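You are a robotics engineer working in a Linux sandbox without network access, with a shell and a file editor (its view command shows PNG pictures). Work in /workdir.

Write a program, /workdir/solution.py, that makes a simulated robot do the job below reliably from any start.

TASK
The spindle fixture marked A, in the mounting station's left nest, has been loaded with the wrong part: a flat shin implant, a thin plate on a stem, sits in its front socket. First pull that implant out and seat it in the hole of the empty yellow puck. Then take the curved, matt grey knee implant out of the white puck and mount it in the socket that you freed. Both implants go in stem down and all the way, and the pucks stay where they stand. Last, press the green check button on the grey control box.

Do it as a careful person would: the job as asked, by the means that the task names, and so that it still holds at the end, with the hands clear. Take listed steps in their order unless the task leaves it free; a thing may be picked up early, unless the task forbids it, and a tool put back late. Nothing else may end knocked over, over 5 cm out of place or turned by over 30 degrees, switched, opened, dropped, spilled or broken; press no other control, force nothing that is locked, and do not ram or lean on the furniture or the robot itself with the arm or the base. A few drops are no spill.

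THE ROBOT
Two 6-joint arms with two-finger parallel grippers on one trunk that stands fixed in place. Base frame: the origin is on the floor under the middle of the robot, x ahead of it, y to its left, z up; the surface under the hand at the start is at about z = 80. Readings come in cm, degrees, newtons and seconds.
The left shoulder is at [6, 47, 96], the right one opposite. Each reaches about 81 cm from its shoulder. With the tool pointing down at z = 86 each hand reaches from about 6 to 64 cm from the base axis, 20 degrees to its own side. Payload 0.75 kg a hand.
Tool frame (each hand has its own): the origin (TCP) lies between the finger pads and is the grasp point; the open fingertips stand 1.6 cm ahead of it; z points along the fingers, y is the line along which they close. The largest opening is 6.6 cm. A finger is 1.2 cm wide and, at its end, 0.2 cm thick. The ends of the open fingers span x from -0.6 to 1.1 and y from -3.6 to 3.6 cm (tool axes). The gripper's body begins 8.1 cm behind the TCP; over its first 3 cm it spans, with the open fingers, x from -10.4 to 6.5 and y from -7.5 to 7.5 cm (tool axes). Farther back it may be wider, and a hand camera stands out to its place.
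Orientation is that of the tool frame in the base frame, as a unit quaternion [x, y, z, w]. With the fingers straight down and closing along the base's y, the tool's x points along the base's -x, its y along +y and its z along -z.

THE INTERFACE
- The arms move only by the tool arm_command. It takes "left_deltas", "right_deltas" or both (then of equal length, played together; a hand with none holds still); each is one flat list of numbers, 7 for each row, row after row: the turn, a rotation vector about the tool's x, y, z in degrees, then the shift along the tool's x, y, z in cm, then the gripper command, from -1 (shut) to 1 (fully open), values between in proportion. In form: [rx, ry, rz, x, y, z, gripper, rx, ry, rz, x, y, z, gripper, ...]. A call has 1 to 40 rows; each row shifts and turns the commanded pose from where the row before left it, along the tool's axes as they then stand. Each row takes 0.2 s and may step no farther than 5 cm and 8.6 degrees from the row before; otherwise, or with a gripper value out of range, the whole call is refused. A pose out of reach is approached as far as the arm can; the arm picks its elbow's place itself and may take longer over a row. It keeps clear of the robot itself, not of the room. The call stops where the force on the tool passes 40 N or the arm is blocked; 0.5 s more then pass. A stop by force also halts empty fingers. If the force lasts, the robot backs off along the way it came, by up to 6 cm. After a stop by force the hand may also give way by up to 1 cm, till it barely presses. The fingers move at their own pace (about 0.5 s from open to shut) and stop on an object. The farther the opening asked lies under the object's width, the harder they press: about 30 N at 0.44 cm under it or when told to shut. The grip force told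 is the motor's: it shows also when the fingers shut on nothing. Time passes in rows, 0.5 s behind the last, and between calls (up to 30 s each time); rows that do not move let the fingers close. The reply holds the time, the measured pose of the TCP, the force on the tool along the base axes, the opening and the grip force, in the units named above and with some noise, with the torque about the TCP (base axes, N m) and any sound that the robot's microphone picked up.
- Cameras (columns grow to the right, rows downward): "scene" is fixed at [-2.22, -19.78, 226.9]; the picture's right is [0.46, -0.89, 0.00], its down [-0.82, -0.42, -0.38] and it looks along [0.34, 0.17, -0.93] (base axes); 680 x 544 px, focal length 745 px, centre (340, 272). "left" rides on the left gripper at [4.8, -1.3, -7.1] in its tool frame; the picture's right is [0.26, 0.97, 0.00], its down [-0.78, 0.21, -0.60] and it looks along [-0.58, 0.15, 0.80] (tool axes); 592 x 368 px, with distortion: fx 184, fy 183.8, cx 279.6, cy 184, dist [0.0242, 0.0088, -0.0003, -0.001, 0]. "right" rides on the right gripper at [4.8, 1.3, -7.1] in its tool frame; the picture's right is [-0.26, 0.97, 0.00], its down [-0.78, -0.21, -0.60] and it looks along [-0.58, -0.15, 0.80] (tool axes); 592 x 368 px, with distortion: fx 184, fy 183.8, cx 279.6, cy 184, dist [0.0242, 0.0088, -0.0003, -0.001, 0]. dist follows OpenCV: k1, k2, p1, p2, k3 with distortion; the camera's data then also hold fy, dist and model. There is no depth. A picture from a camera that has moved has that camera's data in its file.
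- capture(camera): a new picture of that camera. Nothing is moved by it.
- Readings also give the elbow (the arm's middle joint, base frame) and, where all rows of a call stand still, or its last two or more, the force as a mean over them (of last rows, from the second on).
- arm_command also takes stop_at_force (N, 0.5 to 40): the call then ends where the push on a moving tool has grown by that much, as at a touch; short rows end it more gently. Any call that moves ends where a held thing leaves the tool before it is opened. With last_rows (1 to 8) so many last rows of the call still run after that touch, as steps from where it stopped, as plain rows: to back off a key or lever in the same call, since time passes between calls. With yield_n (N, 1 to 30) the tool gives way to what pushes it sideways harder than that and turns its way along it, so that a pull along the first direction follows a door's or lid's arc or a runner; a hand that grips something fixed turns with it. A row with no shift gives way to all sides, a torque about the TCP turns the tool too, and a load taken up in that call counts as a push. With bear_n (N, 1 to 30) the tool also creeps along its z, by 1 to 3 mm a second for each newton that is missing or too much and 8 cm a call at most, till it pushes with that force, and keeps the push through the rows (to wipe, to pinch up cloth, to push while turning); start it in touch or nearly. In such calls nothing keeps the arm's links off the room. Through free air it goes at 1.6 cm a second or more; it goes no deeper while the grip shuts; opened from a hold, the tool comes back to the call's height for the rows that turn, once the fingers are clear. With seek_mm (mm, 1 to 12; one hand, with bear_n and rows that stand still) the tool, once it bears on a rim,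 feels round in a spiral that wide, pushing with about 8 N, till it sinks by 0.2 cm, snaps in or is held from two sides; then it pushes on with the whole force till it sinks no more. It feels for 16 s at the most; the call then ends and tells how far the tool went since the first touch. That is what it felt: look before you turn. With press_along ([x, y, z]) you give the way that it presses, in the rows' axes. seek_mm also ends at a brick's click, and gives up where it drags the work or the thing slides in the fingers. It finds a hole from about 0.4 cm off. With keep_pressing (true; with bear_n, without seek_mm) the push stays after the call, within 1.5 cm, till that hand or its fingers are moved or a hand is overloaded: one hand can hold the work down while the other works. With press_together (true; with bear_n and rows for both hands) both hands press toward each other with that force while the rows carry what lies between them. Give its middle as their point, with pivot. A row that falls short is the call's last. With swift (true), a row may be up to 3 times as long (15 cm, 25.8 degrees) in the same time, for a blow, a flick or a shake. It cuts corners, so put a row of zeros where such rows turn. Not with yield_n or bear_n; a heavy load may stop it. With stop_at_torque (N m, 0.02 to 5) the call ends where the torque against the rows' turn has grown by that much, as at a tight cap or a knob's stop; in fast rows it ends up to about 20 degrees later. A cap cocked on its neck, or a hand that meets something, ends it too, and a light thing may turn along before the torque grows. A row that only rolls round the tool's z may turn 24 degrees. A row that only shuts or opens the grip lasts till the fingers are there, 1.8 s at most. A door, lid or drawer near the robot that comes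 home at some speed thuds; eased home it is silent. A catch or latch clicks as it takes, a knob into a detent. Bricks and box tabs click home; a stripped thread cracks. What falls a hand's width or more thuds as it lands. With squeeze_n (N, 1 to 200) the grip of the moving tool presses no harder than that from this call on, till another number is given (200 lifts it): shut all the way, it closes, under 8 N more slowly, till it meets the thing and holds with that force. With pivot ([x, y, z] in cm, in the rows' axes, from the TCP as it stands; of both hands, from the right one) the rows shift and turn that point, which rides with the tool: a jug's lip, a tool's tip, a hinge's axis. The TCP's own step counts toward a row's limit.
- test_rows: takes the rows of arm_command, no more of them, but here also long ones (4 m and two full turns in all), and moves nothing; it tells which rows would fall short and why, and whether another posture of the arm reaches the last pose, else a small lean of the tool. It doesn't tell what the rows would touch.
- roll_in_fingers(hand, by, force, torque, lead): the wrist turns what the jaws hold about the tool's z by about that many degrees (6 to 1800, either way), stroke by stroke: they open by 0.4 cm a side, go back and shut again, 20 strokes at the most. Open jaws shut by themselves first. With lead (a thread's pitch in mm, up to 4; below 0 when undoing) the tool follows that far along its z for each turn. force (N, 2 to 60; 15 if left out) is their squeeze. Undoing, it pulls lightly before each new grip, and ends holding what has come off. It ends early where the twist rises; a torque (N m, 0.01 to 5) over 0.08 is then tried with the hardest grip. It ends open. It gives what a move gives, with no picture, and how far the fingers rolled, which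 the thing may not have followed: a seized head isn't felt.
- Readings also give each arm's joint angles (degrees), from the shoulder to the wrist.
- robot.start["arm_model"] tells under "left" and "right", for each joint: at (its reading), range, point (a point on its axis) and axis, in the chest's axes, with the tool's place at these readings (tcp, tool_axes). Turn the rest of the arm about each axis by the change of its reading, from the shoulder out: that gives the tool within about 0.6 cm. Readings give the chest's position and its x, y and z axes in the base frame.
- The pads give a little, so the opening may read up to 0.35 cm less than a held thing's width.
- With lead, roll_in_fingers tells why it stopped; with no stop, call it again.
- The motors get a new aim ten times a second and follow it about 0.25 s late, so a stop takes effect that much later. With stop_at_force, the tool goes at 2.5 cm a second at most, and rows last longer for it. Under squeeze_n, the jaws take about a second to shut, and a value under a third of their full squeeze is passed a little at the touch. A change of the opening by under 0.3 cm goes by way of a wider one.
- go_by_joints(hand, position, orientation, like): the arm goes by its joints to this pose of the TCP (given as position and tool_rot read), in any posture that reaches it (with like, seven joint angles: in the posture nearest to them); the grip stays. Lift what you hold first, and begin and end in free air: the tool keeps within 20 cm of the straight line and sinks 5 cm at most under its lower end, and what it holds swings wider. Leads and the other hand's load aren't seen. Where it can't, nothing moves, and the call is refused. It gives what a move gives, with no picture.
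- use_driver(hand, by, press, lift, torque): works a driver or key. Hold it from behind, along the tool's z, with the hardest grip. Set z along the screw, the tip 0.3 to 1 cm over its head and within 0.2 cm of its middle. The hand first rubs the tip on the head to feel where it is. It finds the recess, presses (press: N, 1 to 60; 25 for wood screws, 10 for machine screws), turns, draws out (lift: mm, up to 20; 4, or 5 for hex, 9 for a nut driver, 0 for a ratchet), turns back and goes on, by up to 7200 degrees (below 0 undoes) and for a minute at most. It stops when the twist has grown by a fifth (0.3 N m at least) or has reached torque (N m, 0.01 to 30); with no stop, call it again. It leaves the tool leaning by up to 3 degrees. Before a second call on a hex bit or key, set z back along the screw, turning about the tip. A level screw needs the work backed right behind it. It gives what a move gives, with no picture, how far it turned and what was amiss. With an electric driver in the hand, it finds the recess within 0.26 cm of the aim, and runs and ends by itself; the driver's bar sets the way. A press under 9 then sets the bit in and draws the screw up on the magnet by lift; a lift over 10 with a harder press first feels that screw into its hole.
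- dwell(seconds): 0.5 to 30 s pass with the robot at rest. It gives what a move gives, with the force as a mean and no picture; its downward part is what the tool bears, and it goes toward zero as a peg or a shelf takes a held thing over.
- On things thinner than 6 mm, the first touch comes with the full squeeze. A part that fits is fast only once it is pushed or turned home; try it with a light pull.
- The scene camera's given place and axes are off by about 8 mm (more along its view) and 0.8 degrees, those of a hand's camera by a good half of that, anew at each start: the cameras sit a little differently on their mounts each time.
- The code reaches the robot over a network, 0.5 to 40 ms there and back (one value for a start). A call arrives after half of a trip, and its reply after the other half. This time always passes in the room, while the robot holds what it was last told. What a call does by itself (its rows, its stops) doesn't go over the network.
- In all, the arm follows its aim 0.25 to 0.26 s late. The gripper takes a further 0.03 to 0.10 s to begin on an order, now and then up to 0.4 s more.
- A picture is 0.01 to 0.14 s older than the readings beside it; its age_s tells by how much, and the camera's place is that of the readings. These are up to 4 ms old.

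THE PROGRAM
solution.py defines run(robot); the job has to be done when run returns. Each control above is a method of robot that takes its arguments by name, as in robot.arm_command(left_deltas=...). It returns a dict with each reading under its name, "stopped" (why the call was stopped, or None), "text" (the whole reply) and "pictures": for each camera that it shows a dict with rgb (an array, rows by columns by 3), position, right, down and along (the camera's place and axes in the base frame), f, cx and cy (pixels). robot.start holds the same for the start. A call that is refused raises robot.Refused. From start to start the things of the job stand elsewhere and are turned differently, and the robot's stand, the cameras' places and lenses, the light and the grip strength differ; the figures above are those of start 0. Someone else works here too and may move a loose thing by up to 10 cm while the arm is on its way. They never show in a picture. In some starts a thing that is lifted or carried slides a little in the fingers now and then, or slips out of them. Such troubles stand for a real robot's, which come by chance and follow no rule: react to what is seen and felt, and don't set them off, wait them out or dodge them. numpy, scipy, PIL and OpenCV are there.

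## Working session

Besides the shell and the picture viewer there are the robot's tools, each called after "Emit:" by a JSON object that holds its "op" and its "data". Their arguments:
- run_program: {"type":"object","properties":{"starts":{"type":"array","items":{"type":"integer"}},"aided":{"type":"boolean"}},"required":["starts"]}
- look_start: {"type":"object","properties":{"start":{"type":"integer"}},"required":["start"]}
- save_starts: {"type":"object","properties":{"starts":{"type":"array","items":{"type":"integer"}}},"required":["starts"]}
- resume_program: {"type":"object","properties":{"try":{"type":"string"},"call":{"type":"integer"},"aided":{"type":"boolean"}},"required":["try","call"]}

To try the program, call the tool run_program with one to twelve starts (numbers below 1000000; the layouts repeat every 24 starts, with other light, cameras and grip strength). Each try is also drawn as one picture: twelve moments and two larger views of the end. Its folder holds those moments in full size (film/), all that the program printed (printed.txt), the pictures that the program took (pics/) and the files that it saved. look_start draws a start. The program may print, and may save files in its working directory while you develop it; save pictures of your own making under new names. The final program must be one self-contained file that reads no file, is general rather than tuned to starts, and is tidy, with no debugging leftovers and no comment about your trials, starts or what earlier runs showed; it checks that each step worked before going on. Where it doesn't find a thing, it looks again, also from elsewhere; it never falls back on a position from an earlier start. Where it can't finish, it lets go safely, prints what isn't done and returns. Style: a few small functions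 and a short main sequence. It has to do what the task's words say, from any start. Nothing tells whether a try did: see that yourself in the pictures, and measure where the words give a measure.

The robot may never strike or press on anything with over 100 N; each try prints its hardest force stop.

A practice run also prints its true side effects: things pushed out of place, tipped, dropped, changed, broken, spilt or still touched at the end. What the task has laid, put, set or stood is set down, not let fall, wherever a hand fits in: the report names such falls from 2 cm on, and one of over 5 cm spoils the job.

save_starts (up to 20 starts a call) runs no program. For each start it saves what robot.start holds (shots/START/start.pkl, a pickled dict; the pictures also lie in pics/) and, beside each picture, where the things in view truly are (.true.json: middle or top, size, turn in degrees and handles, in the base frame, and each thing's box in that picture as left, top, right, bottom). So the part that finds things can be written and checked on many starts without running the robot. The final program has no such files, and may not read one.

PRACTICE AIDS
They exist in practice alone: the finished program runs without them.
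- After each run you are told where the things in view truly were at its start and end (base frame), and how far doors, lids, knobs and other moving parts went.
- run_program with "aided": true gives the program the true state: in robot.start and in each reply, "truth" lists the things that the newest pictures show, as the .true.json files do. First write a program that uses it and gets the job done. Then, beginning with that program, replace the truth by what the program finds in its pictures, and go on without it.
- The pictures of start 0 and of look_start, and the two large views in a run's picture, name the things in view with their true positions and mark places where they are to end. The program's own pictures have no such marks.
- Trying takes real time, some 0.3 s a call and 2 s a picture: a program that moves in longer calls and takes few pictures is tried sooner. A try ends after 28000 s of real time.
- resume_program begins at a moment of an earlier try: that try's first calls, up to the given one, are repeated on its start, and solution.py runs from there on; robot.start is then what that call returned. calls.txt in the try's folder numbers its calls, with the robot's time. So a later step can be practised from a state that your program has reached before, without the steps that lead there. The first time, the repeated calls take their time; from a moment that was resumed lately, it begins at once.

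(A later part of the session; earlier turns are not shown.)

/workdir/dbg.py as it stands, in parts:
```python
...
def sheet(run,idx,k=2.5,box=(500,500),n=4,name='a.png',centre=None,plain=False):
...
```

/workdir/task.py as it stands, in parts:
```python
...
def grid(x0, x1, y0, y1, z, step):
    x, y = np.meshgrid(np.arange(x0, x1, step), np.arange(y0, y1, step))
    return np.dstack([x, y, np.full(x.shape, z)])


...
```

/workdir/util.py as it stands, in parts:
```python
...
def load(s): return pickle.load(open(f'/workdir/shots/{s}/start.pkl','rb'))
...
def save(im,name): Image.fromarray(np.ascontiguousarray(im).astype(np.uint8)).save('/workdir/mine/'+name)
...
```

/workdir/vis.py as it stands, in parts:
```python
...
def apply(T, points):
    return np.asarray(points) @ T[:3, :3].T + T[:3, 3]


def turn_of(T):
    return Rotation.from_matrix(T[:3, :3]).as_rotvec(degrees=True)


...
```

```bash
cd /workdir && cat > an6.py <<'E'
from dbg import *
import sys
def held_truth(run,show=True):
    L=pickle.load(open(f'runs/{run}/log.pkl','rb')); out={}
    for i,l in enumerate(L):
        if 'hand' not in l or not l['truth'] or not l['fits'] or l['cam']!='right': continue
        if not(0.3<l['gap']<0.8 or 5.5<l['gap']<6.3): continue
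        shin=l['gap']<1; th={t['name']:t for t in l['truth']}; t=th.get('flat shin implant' if shin else 'matt knee implant')
        I=l['fits'][-1]
        if t is None: continue
        mid=apply(I[1],[-0.15,0,2.6] if shin else [0,0,3.9])
        out[i]=np.r_[i,l['last']['t'],l['gap'],t['centre'],t['yaw'],t['tilt'],(np.array(t['centre'])-mid)@l['hand'][:3,:3],(t['yaw']+90-turn_of(I[1])[2]),I[2]]
    return out
if __name__=='__main__':
    o=held_truth(sys.argv[1]); print(np.array([v for k,v in o.items() if int(sys.argv[2])<=k<=int(sys.argv[3])]))
E
python an6.py 017_start7 8 16; python an6.py 017_start10 8 16;  python an6.py 017_start8 22 40; grep "put" runs/017_start8/dev.txt | tail -27 | cut -c1-120
```

```text
[[   8.     23.1     0.55   69.3   -19.    105.6   -90.      2.      0.53    0.05   -0.5     0.18    0.68]
 [   9.     25.4     0.52   69.4   -19.    106.4   -90.      4.      0.76    0.19   -0.57    0.03    0.72]
 [  10.     27.3     0.54   69.4   -19.    107.9   -90.      4.      0.74    0.06   -0.47   -0.15    0.83]
 [  11.     29.2     0.5    69.2   -19.3   110.8   -91.      4.      0.76    0.36   -0.53   -0.61    0.75]
 [  12.     37.7     0.5    33.9   -29.7    91.5  -123.      5.      0.73    0.05    0.01   -0.63    0.5 ]
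 [  13.     40.2     0.5    34.8   -29.2    89.7  -123.      3.      0.53    0.09   -0.12   -0.04    0.61]
 [  14.     41.9     0.5    34.9   -28.9    88.6  -123.      4.      0.71    0.06    0.15   -1.13    0.46]
 [  15.     43.8     0.5    34.9   -29.2    87.5  -125.      2.      0.7     0.05    0.05   -1.34    0.57]
 [  16.     45.7     0.5    35.    -29.1    87.2  -125.      2.      0.6     0.06    0.12   -0.85    0.55]]
[[   8.     23.6     0.53   69.3   -19.    105.6   -90.      2.      0.04   -0.24   -0.31    0.23    0.7 ]
 [   9.     26.2     0.53   69.4   -19.    106.1   -90.      4.      0.16   -0.08   -0.25   -0.02    0.84]
 [  10.     28.1     0.53   69.3   -19.    108.6   -90.      4.      0.13   -0.09   -0.33    0.08    0.83]
 [  11.     29.7     0.53   69.3   -19.1   110.4   -90.      4.      0.31   -0.29   -0.29   -0.27    0.76]
 [  12.     37.7     0.53   46.1   -36.9    92.2  -122.      3.      0.08   -0.09    0.54   -0.43    0.52]
 [  13.     39.9     0.53   46.2   -38.2    89.8  -122.      3.      0.01   -0.05    0.58   -0.78    0.49]
 [  14.     41.7     0.53   46.2   -38.2    88.7  -122.      3.     -0.14   -0.01    0.32    0.17    0.27]
 [  15.     43.7     0.53   46.1   -38.     87.6  -120.      4.     -0.32   -0.09    0.32    1.19    0.6 ]
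 [  16.     45.7     0.53   46.1   -37.8    87.9  -119.      4.     -0.32   -0.2     0.27    0.21    0.52]]
[[ 26.    78.9    6.    44.   -10.9   85.9  -90.     0.     0.51  -0.37  -0.66   1.22   0.81]
 [ 27.    81.3    6.    43.9  -11.    86.7  -90.     1.     0.26  -0.37  -0.67   1.3    0.8 ]
 [ 28.    83.3    6.    44.1  -10.9   89.1  -90.     0.     0.29  -0.36  -0.6    0.95   0.83]
 [ 29.    85.     6.    44.1  -10.9   90.9  -90.     0.     0.39  -0.36  -0.6    0.99   0.83]
 [ 30.    92.4    6.    62.   -18.   113.   -87.     4.     0.43  -0.36  -0.76   1.36   0.79]
 [ 31.    95.3    6.    66.7  -19.2  112.   -89.     2.     0.33  -0.65  -0.75   0.17   0.8 ]
 [ 32.    97.3    6.    69.1  -19.   111.5  -89.     2.     0.29  -0.46  -0.8    1.98   0.77]
 [ 33.    99.     6.    69.6  -19.2  110.9  -89.     1.     0.23  -0.63  -0.73   0.44   0.8 ]
 [ 34.   101.2    6.    69.6  -19.1  110.2  -89.     2.     0.24  -0.52  -0.79   1.34   0.8 ]
 [ 35.   103.3    6.    69.6  -19.   109.5  -89.     3.     0.16  -0.52  -0.69   0.68   0.8 ]
 [ 36.   105.6    6.    69.5  -19.   111.1  -89.     3.     0.27  -0.58  -0.76   0.6    0.78]
 [ 37.   107.9    6.    69.6  -19.   110.   -90.     2.     0.2   -0.58  -0.67   0.04   0.81]
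 [ 38.   110.3    6.    69.6  -19.   109.5  -89.     3.     0.19  -0.52  -0.73   1.03   0.78]
 [ 39.   112.6    6.    69.7  -19.   110.9  -89.     3.     0.24  -0.58  -0.7    1.     0.76]
 [ 40.   114.8    6.    69.7  -19.   110.1  -89.     3.     0.27  -0.78  -0.75   0.06   0.79]]
put [0.  0.  1.4] off [-0.03 -0.15  0.03] [-0.1  1.   0.6] # 77 t 99.0 [ 68.1 -18.6 114.2]  F [-24 -15 -10] gap 6.0 q [ 
put [0.  0.  0.5] off [0.1  0.   0.27] [ 0.6  0.  -0.3] # 79 t 101.2 [ 68.1 -18.6 113.5]  F [21 14  3] gap 6.0 q [ 34  3
put [ 0.   0.  -0.7] off [0.03 0.03 0.72] [-0.1 -0.7  0.3] # 81 t 103.3 [ 67.9 -18.5 112.7]  F [24 17  6] gap 6.0 q [ 34
put [0.  0.  1.4] off [ 0.05 -0.03  0.29] [-0.1 -1.   0.4] # 83 t 105.6 [ 67.9 -18.4 114.4]  F [-24 -16 -11] gap 6.0 q [
put [0.  0.  0.5] off [-0.01  0.04  0.02] [ 0.3  0.3 -0. ] # 85 t 107.9 [ 68.  -18.4 113.3]  F [-5 -2 -1] gap 6.0 q [ 34
put [ 0.   0.  -0.7] off [0.04 0.06 0.72] [ 0.3 -0.5 -0. ] # 87 t 110.3 [ 68.  -18.5 112.7]  F [25 17  6] gap 6.0 q [ 34
put [0.15 0.   1.4 ] off [0.   0.01 0.09] [-0.1 -0.7  0. ] # 89 t 112.6 [ 68.  -18.4 114.2]  F [-25 -17 -12] gap 6.0 q [
put [0.15 0.   0.5 ] off [ 0.05 -0.12  0.14] [-0.1 -0.1  0.9] # 91 t 114.8 [ 68.2 -18.2 113.4]  F [0 2 2] gap 6.0 q [ 34
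put [ 0.15  0.   -0.7 ] off [0.02 0.01 0.74] [ 0.5 -0.6 -0.6] # 93 t 117.0 [ 68.1 -18.5 112.8]  F [8 4 9] gap 6.0 q [ 34
put [-0.15  0.    1.4 ] off [ 0.13 -0.07 -0.52] [-0.4  0.1 -0.4] # 95 t 119.3 [ 68.  -18.5 113.6]  F [ -2  -3 -12] gap 6
put [-0.15  0.    0.5 ] off [ 0.05  0.06 -0.31] [-0.4  0.5 -0.4] # 97 t 121.0 [ 67.9 -18.3 112.9]  F [25 18  3] gap 6.0 
put [-0.15  0.   -0.7 ] off [0.01 0.01 0.7 ] [ 0.1 -0.6  0.2] # 99 t 123.0 [ 67.8 -18.5 112.7]  F [25 17  5] gap 6.0 q [
put [0.3 0.  1.4] off [-0.05 -0.07  0.34] [ 0.6 -0.5  0.7] # 101 t 125.4 [ 68.2 -18.5 114.5]  F [-25 -16 -13] gap 6.0 q 
put [0.3 0.  0.5] off [ 0.09 -0.16  0.25] [ 0.3 -0.3 -0.4] # 103 t 127.6 [ 68.3 -18.6 113.5]  F [3 1 4] gap 6.0 q [ 33  
put [0.3 0.  0.5] off [ 0.05 -0.01 -0.24] [-0.4  0.2 -0.5] # 105 t 129.3 [ 68.4 -18.3 113. ]  F [5 4 4] gap 6.0 q [ 34  
put [ 0.3  0.  -0.7] off [ 0.   -0.03  0.73] [-0.3 -0.1 -0.1] # 107 t 131.6 [ 68.3 -18.4 112.7]  F [24 17  6] gap 6.0 q 
put [-0.3  0.   1.4] off [ 0.2   0.06 -0.87] [-0.6  0.7  0. ] # 109 t 133.9 [ 68.  -18.4 113.3]  F [  3   0 -13] gap 6.0
put [-0.3  0.   0.5] off [ 0.14  0.19 -0.46] [ 0.5 -0.5  1. ] # 111 t 135.8 [ 67.8 -18.4 112.7]  F [28 20  2] gap 6.0 q 
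put [-0.3  0.   0.5] off [-0.07 -0.13  0.47] [ 0.3 -0.   0. ] # 113 t 138.1 [ 67.6 -18.6 113.7]  F [-21 -16 -12] gap 6.0
put [-0.3  0.  -0.7] off [-0.06 -0.05  0.77] [ 0.  -0.5 -0.3] # 115 t 140.7 [ 67.6 -18.5 112.8]  F [9 6 8] gap 6.0 q [ 3
put [0.   0.15 1.4 ] off [-0.06  0.01  0.65] [-0.1 -1.1 -1.2] # 117 t 142.8 [ 67.8 -18.5 114.9]  F [-25 -18 -12] gap 6.0
put [0.   0.15 0.5 ] off [-0.02  0.07  0.27] [ 0.3 -0.1  0.4] # 119 t 145.6 [ 67.9 -18.3 113.5]  F [21 16  2] gap 6.0 q 
put [ 0.    0.15 -0.7 ] off [-0.03 -0.1   0.73] [-0.2 -0.  -0.2] # 121 t 147.7 [ 68.  -18.4 112.7]  F [21 15  6] gap 6.0
put [ 0.   -0.15  1.4 ] off [ 0.1   0.08 -0.3 ] [ 0.3 -0.4  0.8] # 123 t 149.8 [ 68.1 -18.6 113.8]  F [ -4  -2 -12] gap 
put [ 0.   -0.15  0.5 ] off [ 0.11 -0.11  0.11] [ 0.2 -0.1 -0.4] # 125 t 152.2 [ 68.1 -18.8 113.4]  F [ 0 -1  2] gap 6.0
put [ 0.   -0.15  0.5 ] off [-0.02  0.02 -0.36] [0.1 0.4 0.3] # 127 t 154.2 [ 68.  -18.6 112.9]  F [21 15  2] gap 6.0 q 
put [ 0.   -0.15 -0.7 ] off [-0.03  0.06  0.75] [ 0.1 -0.5  0.1] # 129 t 156.0 [ 67.9 -18.6 112.7]  F [24 18  6] gap 6.0
```

```bash
cd /workdir && python - <<'E'
from dbg import *
ims=[]
for run,idx,c,k in (('017_start7',(11,12),[0,1.2,3],3),('017_start10',(11,12),[0,1.2,3],3),('017_start8',(29,30),[3,0,4.2],2.4),('017_start9',(36,37),[3,0,4.2],2.4)):
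    sheet(run,idx,k=k,box=(540,540),n=2,centre=c,name='b.png'); ims.append(np.array(Image.open('mine/b.png')))
save(grid(ims,2),'a.png')
E
grep -A1 "slip" runs/017_start8/dev.txt | grep -v "^--" | paste - - | sed -n '8,16p' | cut -c1-160
```

```text
    slip [-0.2   0.03 -0.06  0.58  2.09 -0.28] 0.77	  fit 15 shin [ 47.6  -31.91  84.97] [ -0.2   2.4 -16.8] 0.77
    slip [ 0.05  0.06  0.04  0.51 -0.44  0.22] 0.64	  fit 16 shin [ 48.18 -31.78  85.38] [  0.5  -3.  -15. ] 0.64
    slip [-0.14  0.04 -0.01  0.52  1.46 -0.21] 0.75	  fit 17 shin [ 47.63 -32.05  83.73] [ -0.4   2.2 -15.6] 0.75
    slip [-0.06 -0.01 -0.01  0.21  0.84 -0.22] 0.75	  fit 18 shin [ 47.78 -32.08  82.7 ] [ -0.6  -0.3 -15.1] 0.75
    slip [-0.1   0.09 -0.01  0.33  0.5   0.06] 0.81	  fit 26 knee [ 44.76 -10.53  82.26] [ 0.3  0.5 -1.2] 0.81
    slip [-0.06 -0.01 -0.   -0.16  0.64 -0.09] 0.8	  fit 27 knee [ 44.46 -10.66  82.8 ] [-0.1  2.3 -1.3] 0.8
    slip [-0.02  0.   -0.02 -0.23  0.35  0.15] 0.83	  fit 28 knee [ 44.67 -10.58  85.27] [-0.4  1.4 -1. ] 0.83
    slip [-0.02 -0.04  0.   -0.29  0.26  0.14] 0.83	  fit 29 knee [ 44.75 -10.57  87.17] [-0.1  0.8 -1. ] 0.83
    slip [-0.02 -0.   -0.03 -0.13  0.59  0.23] 0.79	  fit 30 knee [ 63.03 -17.54 109.32] [ 1.1 -2.8  1.6] 0.79
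```

View /workdir/mine/a.png

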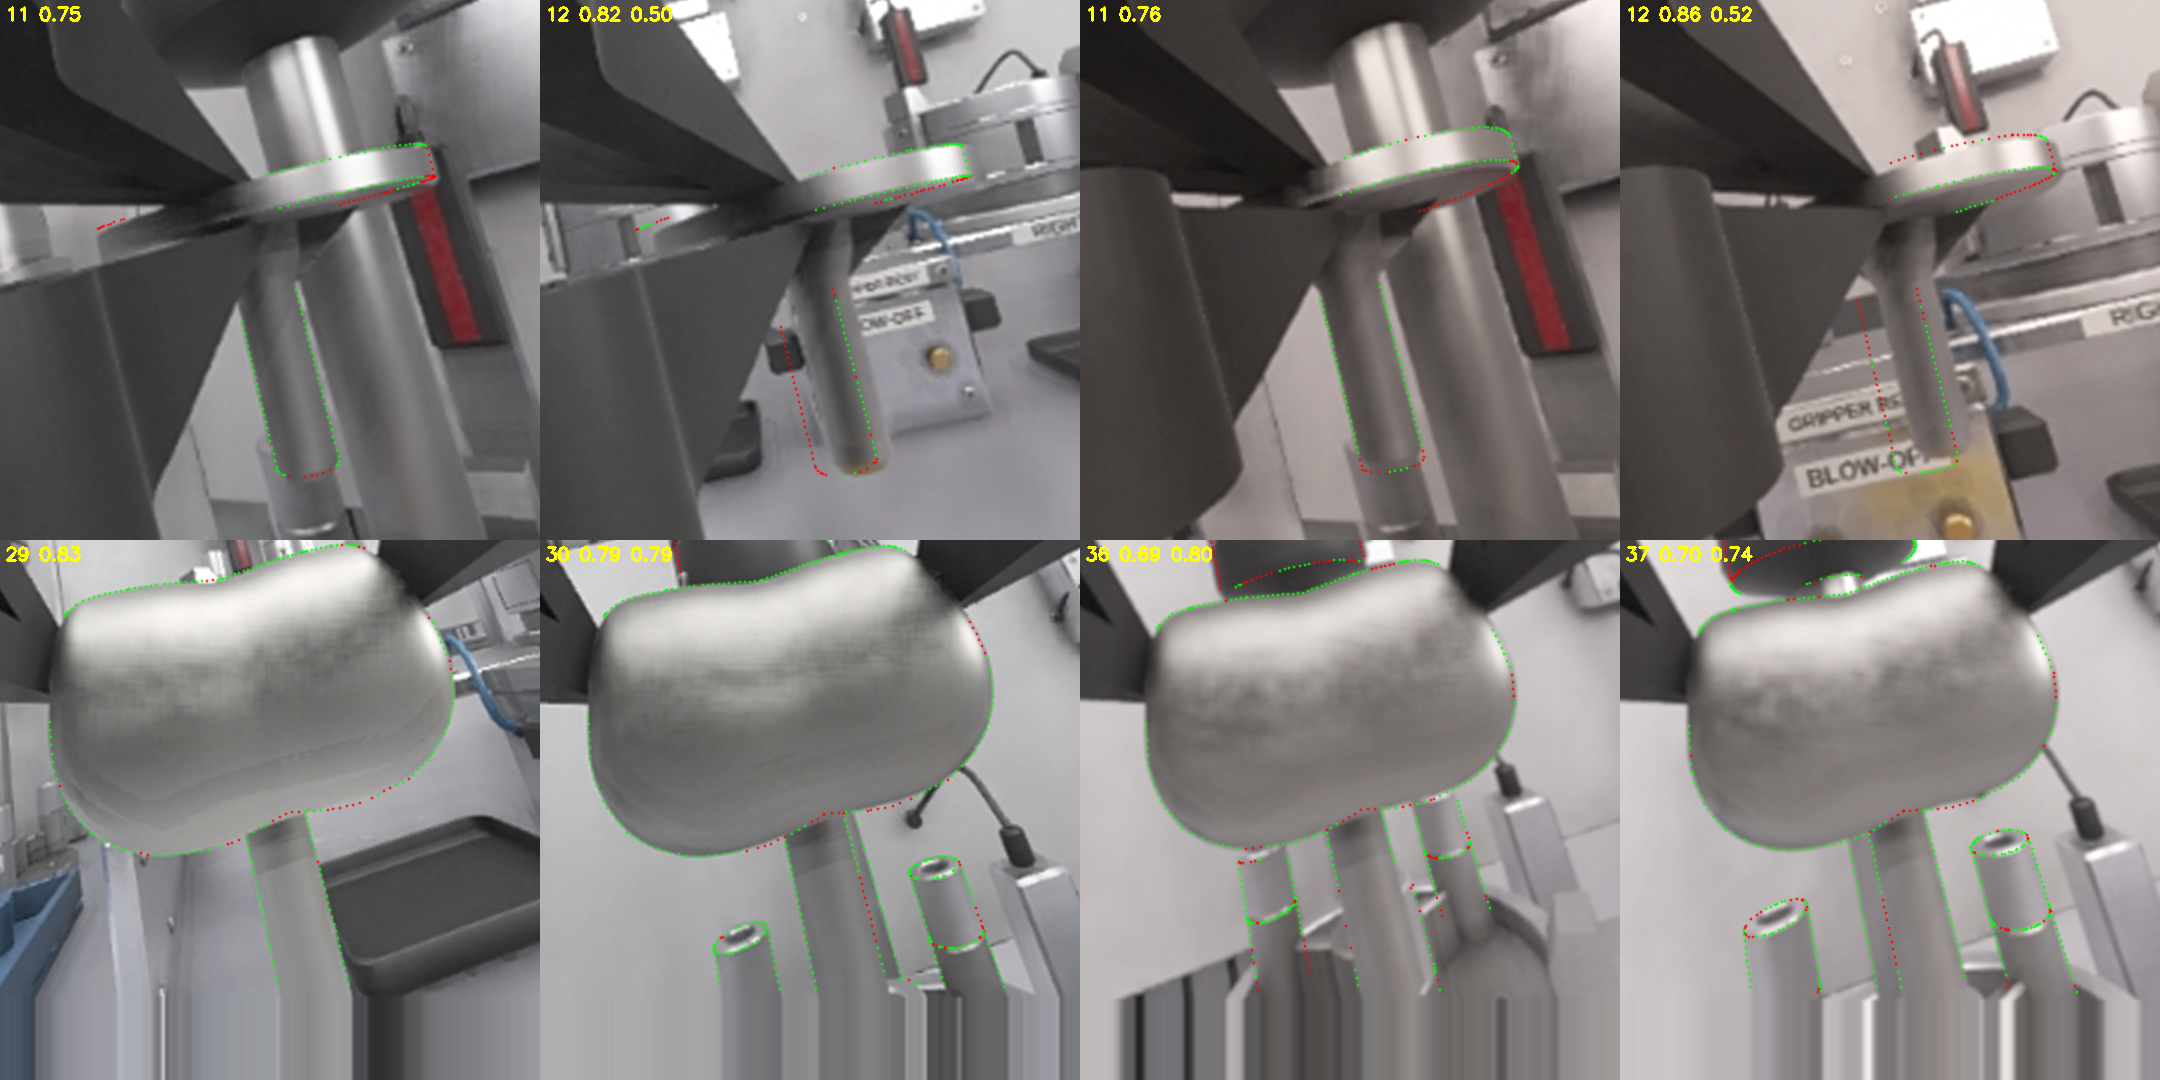

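```bash
cd /workdir && cat vis.py
```

```text
from functools import cached_property

import cv2
import numpy as np
from scipy.ndimage import map_coordinates
from scipy.spatial import ConvexHull
from scipy.spatial.transform import Rotation

UP = np.array([0.0, 0.0, 1.0])


def pose(position=(0, 0, 0), turn=(0, 0, 0)):
    """4 x 4 pose from a position and a rotation vector in degrees."""
    T = np.eye(4)
    T[:3, :3], T[:3, 3] = Rotation.from_rotvec(turn, degrees=True).as_matrix(), position
    return T


def inv(T):
    return np.linalg.inv(T)


def apply(T, points):
    return np.asarray(points) @ T[:3, :3].T + T[:3, 3]


def turn_of(T):
    return Rotation.from_matrix(T[:3, :3]).as_rotvec(degrees=True)


def unit(v):
    return v / (np.linalg.norm(v, axis=-1, keepdims=True) + 1e-12)


class Part:
    """A convex solid. tone: +1 if it looks brighter than what is round it, -1 if darker, 0 if either."""

    def __init__(self, points, tone=0, weight=1.0):
        self.points, self.tone, self.weight = np.array(points, float), tone, weight
        hull = ConvexHull(self.points)
        self.planes = np.unique(hull.equations.round(6), axis=0)
        face, corner = np.nonzero(hull.neighbors > np.arange(len(hull.neighbors))[:, None])
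        n1, n2 = hull.equations[face, :3], hull.equations[hull.neighbors[face, corner], :3]
        real = np.sum(n1 * n2, 1) < 0.99999
        self.n1, self.n2 = n1[real], n2[real]
        self.a, self.b = (self.points[hull.simplices[face, (corner + k) % 3]][real] for k in (1, 2))

    def outline(self, eye, spacing):
        """Rows of point, tangent, outward direction, tone and weight on its silhouette and sharp edges."""
        front1, front2 = (np.sum((eye - self.a) * n, 1) > 0 for n in (self.n1, self.n2))
        sharp = np.sum(self.n1 * self.n2, 1) < 0.5
        shown = np.nonzero((front1 != front2) | (sharp & front1))[0]
        ends = np.cumsum(np.linalg.norm(self.b - self.a, axis=1)[shown])
        at = np.arange(spacing / 2, ends[-1], spacing)
        i = np.searchsorted(ends, at)
        e = shown[i]
        along = unit(self.b - self.a)[e]
        tone = self.tone * (front1 != front2)[e]
        return np.c_[self.b[e] - along * (ends[i] - at)[:, None], along, unit(self.n1 + self.n2)[e],
                     tone, np.full(len(e), self.weight)]

    def hides(self, points, eye):
        start = points @ self.planes[:, :3].T + self.planes[:, 3] + 0.01
        rate = self.planes[:, :3] @ eye + self.planes[:, 3] + 0.01 - start
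        t = -start / np.where(rate == 0, 1e-9, rate)
        return np.where(rate < 0, t, 0).max(1) < np.where(rate >= 0, t, 1).min(1)


def outline(parts, eye, spacing):
    rows = []
    for part in (p for p in parts if p.weight):
        edge = part.outline(eye, spacing)
        for other in (p for p in parts if p is not part):
            edge = edge[~other.hides(edge[:, :3], eye)]
        rows.append(edge)
    return np.vstack(rows)


def disc(radius, z, x=0.0, y=0.0):
    a = np.linspace(0, 2 * np.pi, 48, endpoint=False)
    return np.c_[x + radius * np.cos(a), y + radius * np.sin(a), np.full(48, z)]


def cylinder(radius, z0, z1, x=0.0, y=0.0, **look):
    return Part(np.vstack([disc(radius, z0, x, y), disc(radius, z1, x, y)]), **look)


def label(x, half_width, z0, z1, y=0.0, **look):
    return Part([[x + dx, y + dy, z] for dx in (0, 0.004) for dy in (-half_width, half_width) for z in (z0, z1)], **look)


class View:
    """A picture with its camera."""

    def __init__(self, picture):
        self.data = picture
        self.rgb = picture['rgb'].astype(np.float32)
        self.camera = np.eye(4)
        self.camera[:3] = np.transpose([picture[k] for k in ('right', 'down', 'along', 'position')])
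        self.free = np.zeros(self.rgb.shape[:2], np.uint8)
        self.free[4:-4, 4:-4] = 1

    def project(self, points):
        c = (np.asarray(points) - self.camera[:3, 3]) @ self.camera[:3, :3]
        x, y = (np.clip(c[..., k] / np.maximum(c[..., 2], 0.1), -4, 4) for k in (0, 1))
        k1, k2, p1, p2, _ = self.data.get('dist', [0] * 5)
        r2 = x * x + y * y
        gain = 1 + k1 * r2 + k2 * r2 * r2
        x, y = x * gain + 2 * p1 * x * y + p2 * (r2 + 2 * x * x), y * gain + p1 * (r2 + 2 * y * y) + 2 * p2 * x * y
        return np.stack([self.data['cx'] + self.data['f'] * x, self.data['cy'] + self.data.get('fy', self.data['f']) * y], -1)

    def rays(self, uv):
        d = self.data
        K = np.array([[d['f'], 0, d['cx']], [0, d.get('fy', d['f']), d['cy']], [0, 0, 1]])
        xy = cv2.undistortPoints(np.reshape(uv, (-1, 1, 2)).astype(float), K, np.array(d.get('dist', [0] * 5), float))[:, 0]
        return np.c_[xy, np.ones(len(xy))] @ self.camera[:3, :3].T

    def levelling_turn(self, doubt):
        """The turn of the camera, of about doubt degrees, that puts the station's straight edges along the base axes."""
        ends = cv2.createLineSegmentDetector().detect(cv2.cvtColor(self.data['rgb'], cv2.COLOR_RGB2GRAY))[0].reshape(-1, 2, 2)
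        length = np.linalg.norm(ends[:, 0] - ends[:, 1], axis=1)
        keep = (length > 12) & self.is_free(ends.mean(1))
        planes = unit(np.cross(self.rays(ends[keep, 0]), self.rays(ends[keep, 1])))
        rng, best = np.random.default_rng(0), np.zeros(3)
        for spread, scale in ((doubt + 1, 1.5), (1.5, 0.8), (0.5, 0.5), (0.15, 0.5)):
            turns = best + rng.normal(size=(1500, 3)) * spread
            miss = np.degrees(np.abs(planes @ Rotation.from_rotvec(turns, degrees=True).as_matrix().transpose(0, 2, 1)).min(2))
            score = np.exp(-0.5 * (miss / scale) ** 2) @ np.minimum(length[keep], 80) - 60 * np.sum((turns / doubt) ** 2, 1)
            best = turns[score.argmax()]
        return best

    def cover(self, parts, T, margin=3):
        """Leave out what these parts hide."""
        for part in parts:
            hull = cv2.convexHull(self.project(apply(T, part.points)).round().astype(np.int32))
            cv2.fillConvexPoly(self.free, hull, 0)
            cv2.polylines(self.free, [hull], True, 0, 2 * margin + 1)
        return self

    def copy(self):
        twin = View(self.data)
        twin.camera, twin.free = self.camera, self.free.copy()
        return twin

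    def edges(self, parts, T, pixels):
        """Samples of the parts' visible edges about that many pixels apart, their places and normals in the picture."""
        eye = apply(inv(T), self.camera[:3, 3])
        middle = np.mean([p.points.mean(0) for p in parts], 0)
        edge = outline(parts, eye, pixels * np.linalg.norm(eye - middle) / self.data['f'])
        uv = self.project(apply(T, edge[:, :3]))
        along, out = (self.project(apply(T, edge[:, :3] + 0.01 * edge[:, k:k + 3])) - uv for k in (3, 6))
        normal = unit(along[:, ::-1] * [1, -1])
        return edge, uv, normal * np.where(np.sum(normal * out, 1) < 0, -1, 1)[:, None]

    def is_free(self, uv):
        return map_coordinates(self.free, [uv[..., 1], uv[..., 0]], order=0) > 0

    @cached_property
    def edge_layers(self):
        """Its thin edges at three blurs, by the direction in which it brightens (16 layers), then regardless of sign (8)."""
        smooth = cv2.GaussianBlur(self.rgb, None, 0.7)
        gx, gy = cv2.Sobel(smooth, cv2.CV_32F, 1, 0) / 8, cv2.Sobel(smooth, cv2.CV_32F, 0, 1) / 8
        channel = np.argmax(gx ** 2 + gy ** 2, 2)[..., None]
        gx, gy = (np.take_along_axis(g, channel, 2)[..., 0] for g in (gx, gy))
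        thin = cv2.Canny((gx * 50).astype(np.int16), (gy * 50).astype(np.int16), 70, 130, L2gradient=True) > 0
        strength, angle = np.minimum(np.hypot(gx, gy) / 6, 1) * thin * self.free, np.arctan2(gy, gx)
        layers = np.array([strength * np.exp(14 * (np.cos(angle - k * np.pi / 8) - 1)) for k in range(16)], np.float32)
        layers = np.concatenate([layers, layers[:8] + layers[8:]])
        return {blur: np.array([cv2.GaussianBlur(m, None, blur) for m in layers]) for blur in (3.0, 1.8, 1.0)}

    def steps(self, uv, normal, tone, reach):
        """Offset along each normal to the likeliest brightness step, and that step's height per pixel."""
        s = np.arange(-reach - 1, reach + 1.01, 0.5)
        total = 0
        for side in (-1.5, -0.75, 0, 0.75, 1.5):
            at = (uv + side * normal[:, ::-1] * [1, -1])[:, None] + s[:, None] * normal[:, None]
            total = total + cv2.remap(self.rgb, at.astype(np.float32), None, cv2.INTER_LINEAR) / 5
        slope = (total[:, :-3] - total[:, 3:]) / 1.5
        height = np.sqrt(np.mean(slope ** 2, 2)) * (slope.sum(2) * tone[:, None] >= 0)
        s, low, mid, high = (s[2:-2][:-1] + 0.25), height[:, :-2], height[:, 1:-1], height[:, 2:]
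        merit = np.minimum(mid, 12) * (1 + mid / 200) * (mid >= low) * (mid >= high) * np.exp(-0.5 * (s / (0.6 * reach)) ** 2)
        pick = np.arange(len(uv)), merit.argmax(1)
        shift = 0.25 * (high - low)[pick] / np.maximum((2 * mid - low - high)[pick], 1e-6)
        return s[pick[1]] + np.clip(shift, -0.25, 0.25), mid[pick] * (merit[pick] > 0)


def matches(view, parts, T, reach):
    edge, uv, normal = view.edges(parts, T, 2.0)
    free = view.is_free(uv)
    edge, uv, normal = edge[free], uv[free], normal[free]
    if len(edge) == 0:
        return edge, uv, normal, np.zeros(0), np.zeros(0)
    offset, height = view.steps(uv, normal, edge[:, 9], reach)
    return edge, uv, normal, offset, np.clip((height - 1) / 4, 0, 1)


def refine(view, parts, T, spread, reaches=(6, 4, 3, 2, 2)):
    """Fit the pose to the picture's edges; spread is how far off T may be (cm and degrees, own axes).

    Returns the pose and the share of the expected edges that the picture shows."""
    x, share = np.zeros(6), 0.0
    for reach in reaches:
        now = T @ pose(x[:3], x[3:])
        edge, uv, normal, offset, trust = matches(view, parts, now, reach)
        if len(edge) < 25:
            return T, 0.0
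        J = np.transpose([np.sum((view.project(apply(now @ pose(d[:3], d[3:]), edge[:, :3])) - uv) * normal, 1) / 0.01
                          for d in np.eye(6) * 0.01])
        dx, prior = np.zeros(6), np.diag(4 / np.square(spread))
        for scale in (reach, reach / 2, reach / 4, reach / 4):
            w = trust * edge[:, 10] / (1 + ((offset - J @ dx) / scale) ** 2) ** 2
            dx = np.linalg.solve(J.T @ (w[:, None] * J) + prior, J.T @ (w * offset) - prior @ x)
        x += dx
        share = np.average(trust * np.exp(-0.5 * ((offset - J @ dx) / 0.7) ** 2), weights=edge[:, 10])
    return T @ pose(x[:3], x[3:]), share


def likely_poses(view, parts, T, spread, count):
    """Of count poses up to twice spread away from T, the few whose edges suit the picture best, with their scores."""
    rng = np.random.default_rng(0)
    edge, _, normal = view.edges(parts, T, 2.0)
    pick = rng.choice(len(edge), 200, p=edge[:, 10] / edge[:, 10].sum())
    edge, normal = edge[pick], normal[pick]
    bins = np.round(np.arctan2(normal[:, 1], normal[:, 0]) / (np.pi / 8)).astype(int) % 16
    layer = np.where(edge[:, 9] == 0, 16 + bins % 8, np.where(edge[:, 9] < 0, bins, (bins + 8) % 16))
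    tries = rng.uniform(-2, 2, (count, 6)) * spread
    for blur, layers in view.edge_layers.items():
        turned = edge[:, :3] @ Rotation.from_rotvec(tries[:, 3:], degrees=True).as_matrix().transpose(0, 2, 1)
        uv = view.project(apply(T, turned + tries[:, None, :3])).round().astype(int)
        u, v = np.clip(uv[..., 0], 0, layers.shape[2] - 1), np.clip(uv[..., 1], 0, layers.shape[1] - 1)
        score = np.sum(layers[layer, v, u] * view.free[v, u], 1) / np.maximum(view.free[v, u].sum(1), 140)
        best = np.argsort(-score)[:40]
        found, places = tries[best], uv[best]
        tries = np.repeat(found, 25, 0) + rng.normal(size=(1000, 6)) * spread * 0.05 * blur * (np.arange(1000) % 25 > 0)[:, None]
    distinct = [0]
    for i in range(40):
        if len(distinct) < 4 and np.abs(places[i] - places[distinct]).max((1, 2)).min() > 3:
            distinct.append(i)
    return [(score[best[i]], T @ pose(found[i, :3], found[i, 3:])) for i in distinct]


def search(view, parts, guesses, spread, count=1500):
    """The best fit of the parts round any of the guessed poses."""
    poses = sorted((p for T in guesses for p in likely_poses(view, parts, T, np.array(spread), count)), key=lambda p: -p[0])
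    return max((refine(view, parts, T, spread) for _, T in poses[:6]), key=lambda fit: fit[1])


def coloured_spot(view, tint, places, radius):
    """In a grid of places, the middle of the disc that stands out most by this tint, and by how much it does."""
    uv = view.project(places).astype(np.float32)
    rgb = cv2.remap(view.rgb, uv, None, cv2.INTER_LINEAR)
    share = np.min(rgb @ np.transpose(tint), 2) / (rgb.mean(2) + 60) * view.is_free(uv)
    cells = radius / np.linalg.norm(places[0, 0] - places[0, 1])
    merit = cv2.GaussianBlur(share, None, 0.6 * cells) - cv2.GaussianBlur(share, None, 2 * cells)
    best = np.unravel_index(merit.argmax(), merit.shape)
    return pose(places[best]), merit[best]
```

```bash
cd /workdir && cat models.py arm.py
```

```text
def finger(gap, side, sections, **look):
    """One finger from its cross-sections: (z, x from, x to, y from, y to), y counted from the jaw's face."""
    return Part([[x, side * (gap / 2 + y), z] for z, x0, x1, y0, y1 in sections for x in (x0, x1) for y in (y0, y1)], **look)


def fingertips(gap):
    tip, cut = (1.6, -0.12, 0.87, 0, 0.145), (-1.79, 1.81, 0.38, 2.29)
    return [part for side in (1, -1) for part in (finger(gap, side, [tip, (-3, -1.74, 1.76, 0.43, 2.24)], tone=-1),
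                                                  finger(gap, side, [(-2.95, *cut), (-3.05, *cut)], weight=0))]


def whole_fingers(gap):
    return [finger(gap, side, sections) for side in (1, -1) for sections in (
        [(1.6, -0.12, 0.87, 0, 0.145), (-5.5, -2.6, 2.25, 0.6, 3.4)], [(-3.8, -2, 2, 0.4, 2.7), (-5, -2.4, 2.9, 0.5, 3.3), (-6.8, -2.4, 2.9, 0.5, 3.6)])]


def condyle(side):
    """One half of the knee implant's arch."""
    corner, cut = np.array([10.5, 19, 25.6, 29.8, 32]), [0.04, 0.11, 0.21, 0.33, 0.53]
    a = np.radians(np.r_[-corner[::-1], np.linspace(0, 180, 19), 180 + corner])
    width = 1 - np.r_[cut[::-1], np.zeros(19), cut]
    profile = (-0.6, 2.56), (0.6, 2.67), (1.2, 2.8), (1.8, 2.84), (2.35, 2.84), (2.7, 2.8), (2.92, 2.67), (2.98, 2.46)
    return Part(np.vstack([np.c_[r * np.cos(a) - 0.03, side * y * width, 4.97 + r * np.sin(a)] for y, r in profile]))


def plate():
    rim = disc(1, 0)[:, :2]
    rim = np.sign(rim) * np.abs(rim) ** 0.88 * [2.33, 3.44]
    return Part(np.vstack([np.c_[rim, np.full(48, z)] for z in (4.7, 5.23)]))


def moved(parts, T, **look):
    return [Part(apply(T, p.points), **{'tone': p.tone, 'weight': p.weight, **look}) for p in parts]


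# Holders have their origin in the middle of the hole's mouth, implants at the stem's tip; z is up, x leads away.
DEPTH = 2.6
SEATED = pose([0, 0, -DEPTH])
PUCK = [cylinder(4.6, -4.37, -2.7), Part(np.vstack([disc(4.58, -2.7), disc(4.45, -2.56)])),
        Part(np.vstack([disc(1.585, -2.56), disc(1.585, -0.07), disc(1.52, 0)]), weight=2)]
FIXTURE = [part for x, y in ((0, 0), (8.25, 4.76), (8.25, -4.76))
           for part in (cylinder(1.23, -2.53, -0.02, x, y, weight=2), cylinder(1.235, -7, -2.53, x, y))] + [
    cylinder(1.38, -3.39, 11.95, 5.52), cylinder(7.5, -12, -5.6, 5.52, weight=0), cylinder(4.8, 24, 27, 5.52, weight=0),
    Part(np.vstack([disc(1.6, 11.95, 5.52), disc(4, 12.67, 5.52), disc(4, 22.93, 5.52)]), tone=-1),
    label(-1.32, 0.45, -4.52, -3.31, tone=1, weight=4), label(1.19, 0.82, 19.14, 21.18, tone=1, weight=3)]
PANEL = [cylinder(1.31, -1.07, 0, weight=2), cylinder(1.31, -1.07, 0, 0, 5.5, weight=2), cylinder(2.05, 1.53, 2.72, 1, 17.8),
         cylinder(1.05, -1.07, 1.53, 1, 17.8, tone=-1), cylinder(2.94, -1.08, -1.07, 1, 17.8)]
MOUTH = [cylinder(1.0, -4, 0)]
KNEE = [condyle(1), condyle(-1), cylinder(0.58, 0, 5.6, weight=2)]
SHIN = [plate(), cylinder(0.585, 0.03, 3.6, weight=2),
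        Part(np.vstack([disc(0.6, 3.3), disc(0.95, 4.7), [[0.6, 1.7, 4.7], [0.6, -1.7, 4.7]]]), weight=0)]


def heading(yaw, pitch, roll=0.0, position=(0, 0, 0)):
    """Tool pose that points along yaw and down by pitch; with no roll, its camera hangs underneath."""
    T = pose(position)
    T[:3, :3] = Rotation.from_euler('ZYX', [yaw, pitch, roll], degrees=True).as_matrix() @ [[0, 0, 1], [0, 1, 0], [-1, 0, 0]]
    return T


def difference(A, B):
    """Shift and turn from pose A to pose B, along the base axes."""
    return np.r_[B[:3, 3] - A[:3, 3], turn_of(B @ inv(A))]


class Unfinished(Exception):
    """A step cannot be done."""


WRIST = np.array([0.0, 0.0, -20.0])


class Hand:
    """One arm and its gripper. Poses are those of the fingers where the hand's camera sees them."""

    def __init__(self, robot, side):
        self.robot, self.side, self.opening = robot, side, 1.0
        self.model, self.chest = robot.start['arm_model'][side], np.array(robot.start['chest position'])
        self.joints = [i for i, axis in enumerate(self.model['axis']) if any(axis)]
        self.limits = np.array(self.model['range'])[self.joints].T
        self.bend = self.mount = self.looked_from = np.eye(4)
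        self.read(robot.start)
        self.aim = self.q.copy()
        # How far a joint's aim must lead it before friction lets it turn: backwards, forwards (degrees).
        self.lead = np.array([[-0.1, -2.1, -0.4, -0.1, -0.2, -0.1], [0.1, 0.0, 0.4, 0.1, 0.1, 0.1]])

    def read(self, reply):
        self.reply, self.gap = reply, reply[self.side + '_finger_gap']
        self.tool = pose(reply[self.side + '_position'], Rotation.from_quat(reply[self.side + '_tool_rot']).as_rotvec(degrees=True))
        self.q = self.inverse(self.tool, np.array(reply[self.side + '_joint angles'])[self.joints])[0]

    @property
    def pose(self):
        return self.tool @ self.bend

    def forward(self, q):
        """Tool pose at these joint angles, and its Jacobian."""
        T, axes, points = pose(self.chest), [], []
        for angle, i in zip(q, self.joints):
            axis, point = np.array(self.model['axis'][i]), np.array(self.model['point'][i])
            axes.append(T[:3, :3] @ axis)
            points.append(apply(T, point))
            T = T @ pose(point, (angle - self.model['at'][i]) * unit(axis)) @ pose(-point)
        T = T @ pose(self.model['tcp'], Rotation.from_matrix(np.transpose(self.model['tool_axes'])).as_rotvec(degrees=True))
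        return T, np.vstack([np.radians(np.cross(axes, T[:3, 3] - np.array(points))).T, np.transpose(axes)])

    def inverse(self, tool, q):
        """Joint angles near q for this tool pose, and whether they reach it."""
        for _ in range(25):
            T, J = self.forward(q)
            error = difference(T, tool)
            if np.abs(error).max() < 0.003:
                break
            step = np.linalg.solve(J.T @ J + 1e-4 * np.eye(6), J.T @ error)
            q = np.clip(q + step / max(1, np.abs(step).max() / 15), *self.limits)
        return q, np.abs(error).max() < 0.1

    def plan(self, goal, step, start=None):
        """Joint angles along the straight way to the goal; None if a part of it is out of reach."""
        q = self.q if start is None else start
        begin = self.forward(q)[0]
        way = difference(begin, goal @ inv(self.bend))
        count = int(np.ceil(max(np.linalg.norm(way[:3]) / step, np.linalg.norm(way[3:]) / (2.2 * step), 1)))
        path = []
        for share in np.arange(1, count + 1) / count:
            T = pose(turn=share * way[3:]) @ begin
            T[:3, 3] = begin[:3, 3] + share * way[:3]
            q, reached = self.inverse(T, q)
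            if not reached:
                return None
            path.append(q)
        return path

    def rows(self, aims):
        poses = [self.forward(q)[0] for q in [self.aim] + aims]
        steps = [inv(a) @ b for a, b in zip(poses, poses[1:])]
        return {self.side + '_deltas': [float(v) for T in steps for v in (*turn_of(T), *T[:3, 3], self.opening)]}

    def can_reach(self, *goals):
        path = []
        for goal in goals:
            leg = self.plan(goal, 3.5, path[-1] if path else None)
            if leg is None:
                return False
            path += leg
        return 'fall short' not in self.robot.test_rows(**self.rows(path[::-1][::1 + len(path) // 41][::-1]))['text']

    def send(self, aims, **options):
        for first in range(0, len(aims), 40):
            self.read(self.robot.arm_command(**self.rows(aims[first:first + 40]), **options))
            self.aim = aims[first:first + 40][-1]
            if self.reply['stopped']:
                self.aim = self.q.copy()
                return False
        return True

    def follow(self, path, touching=False, **options):
        """Take each joint's slack up before it turns, so that the hand keeps to the path."""
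        aims, q, before, lead = [], self.q, self.q, np.clip(self.aim - self.q, *self.lead)
        for following in path:
            turn = (following - q) * (np.abs(following - q) > [0.03, 0.08, 0.08, 0.1, 0.1, 0.1])
            wanted = np.where(turn == 0, lead, np.where(turn > 0, self.lead[1], self.lead[0]))
            if np.abs(wanted - lead).max() > 0.5:
                aims += [q + wanted] * (2 if abs(wanted[1] - lead[1]) > 1 else 1)
            aims.append(following + wanted)
            q, lead = following, wanted
        done = self.send(aims + aims[-1:], **options)
        CTRL.append(dict(side=self.side,before=before,want=q,aim=self.aim,q=self.q,turn=turn,lead=self.lead.copy(),touching=touching,done=done,gap=self.gap,n=len(path)))
        if done and not touching:
            self.learn(np.sign(turn), np.abs(self.q - before) > 0.15)
        return done

    def learn(self, way, turned):
        """A joint at rest lies within its slack, and one that has just turned lies at the end of it."""
        trail = self.aim - self.q
        end = np.where(way > 0, self.lead[1], self.lead[0])
        self.lead += np.where((way != 0) & (turned | (way * (trail - end) > 0)), 0.5 * (trail - end), 0)

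    def move(self, goal, step=2.0, **options):
        path = self.plan(goal, step)
        if path is None:
            raise Unfinished('a pose is out of reach')
        return self.follow(path, **options)

    def grip(self, gap, **options):
        self.opening = gap / 3.3 - 1
        self.send([self.aim] * 4, **options)

    def look(self):
        """A picture from the hand. The station's straight edges in it tell how the hand is truly turned."""
        view = View(self.robot.capture(camera=self.side)['pictures'][self.side])
        view.camera = self.pose @ self.mount @ inv(self.tool) @ view.camera
        view.cover(whole_fingers(self.gap), self.pose)
        doubt = min(1 + np.linalg.norm(difference(self.looked_from, self.tool)) / 10, 4)
        self.straighten(view, view.levelling_turn(doubt))
        self.looked_from = self.tool
        return view

    def straighten(self, view, turn):
        """The hand and its picture lie turned by this much more, round the wrist, than was thought."""
        before = self.pose
        self.bend = self.bend @ pose(WRIST, turn @ before[:3, :3]) @ pose(-WRIST)
        view.camera = self.pose @ inv(before) @ view.camera
        return self.pose @ inv(before)

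    def find_fingers(self):
        view = View(self.robot.capture(camera=self.side)['pictures'][self.side])
        T, share = search(view, fingertips(self.gap), [self.tool], [0.55, 0.55, 0.55, 0.1, 0.1, 0.1], 8000)
        self.mount = pose(-(inv(self.tool) @ T)[:3, 3])
        return share
```

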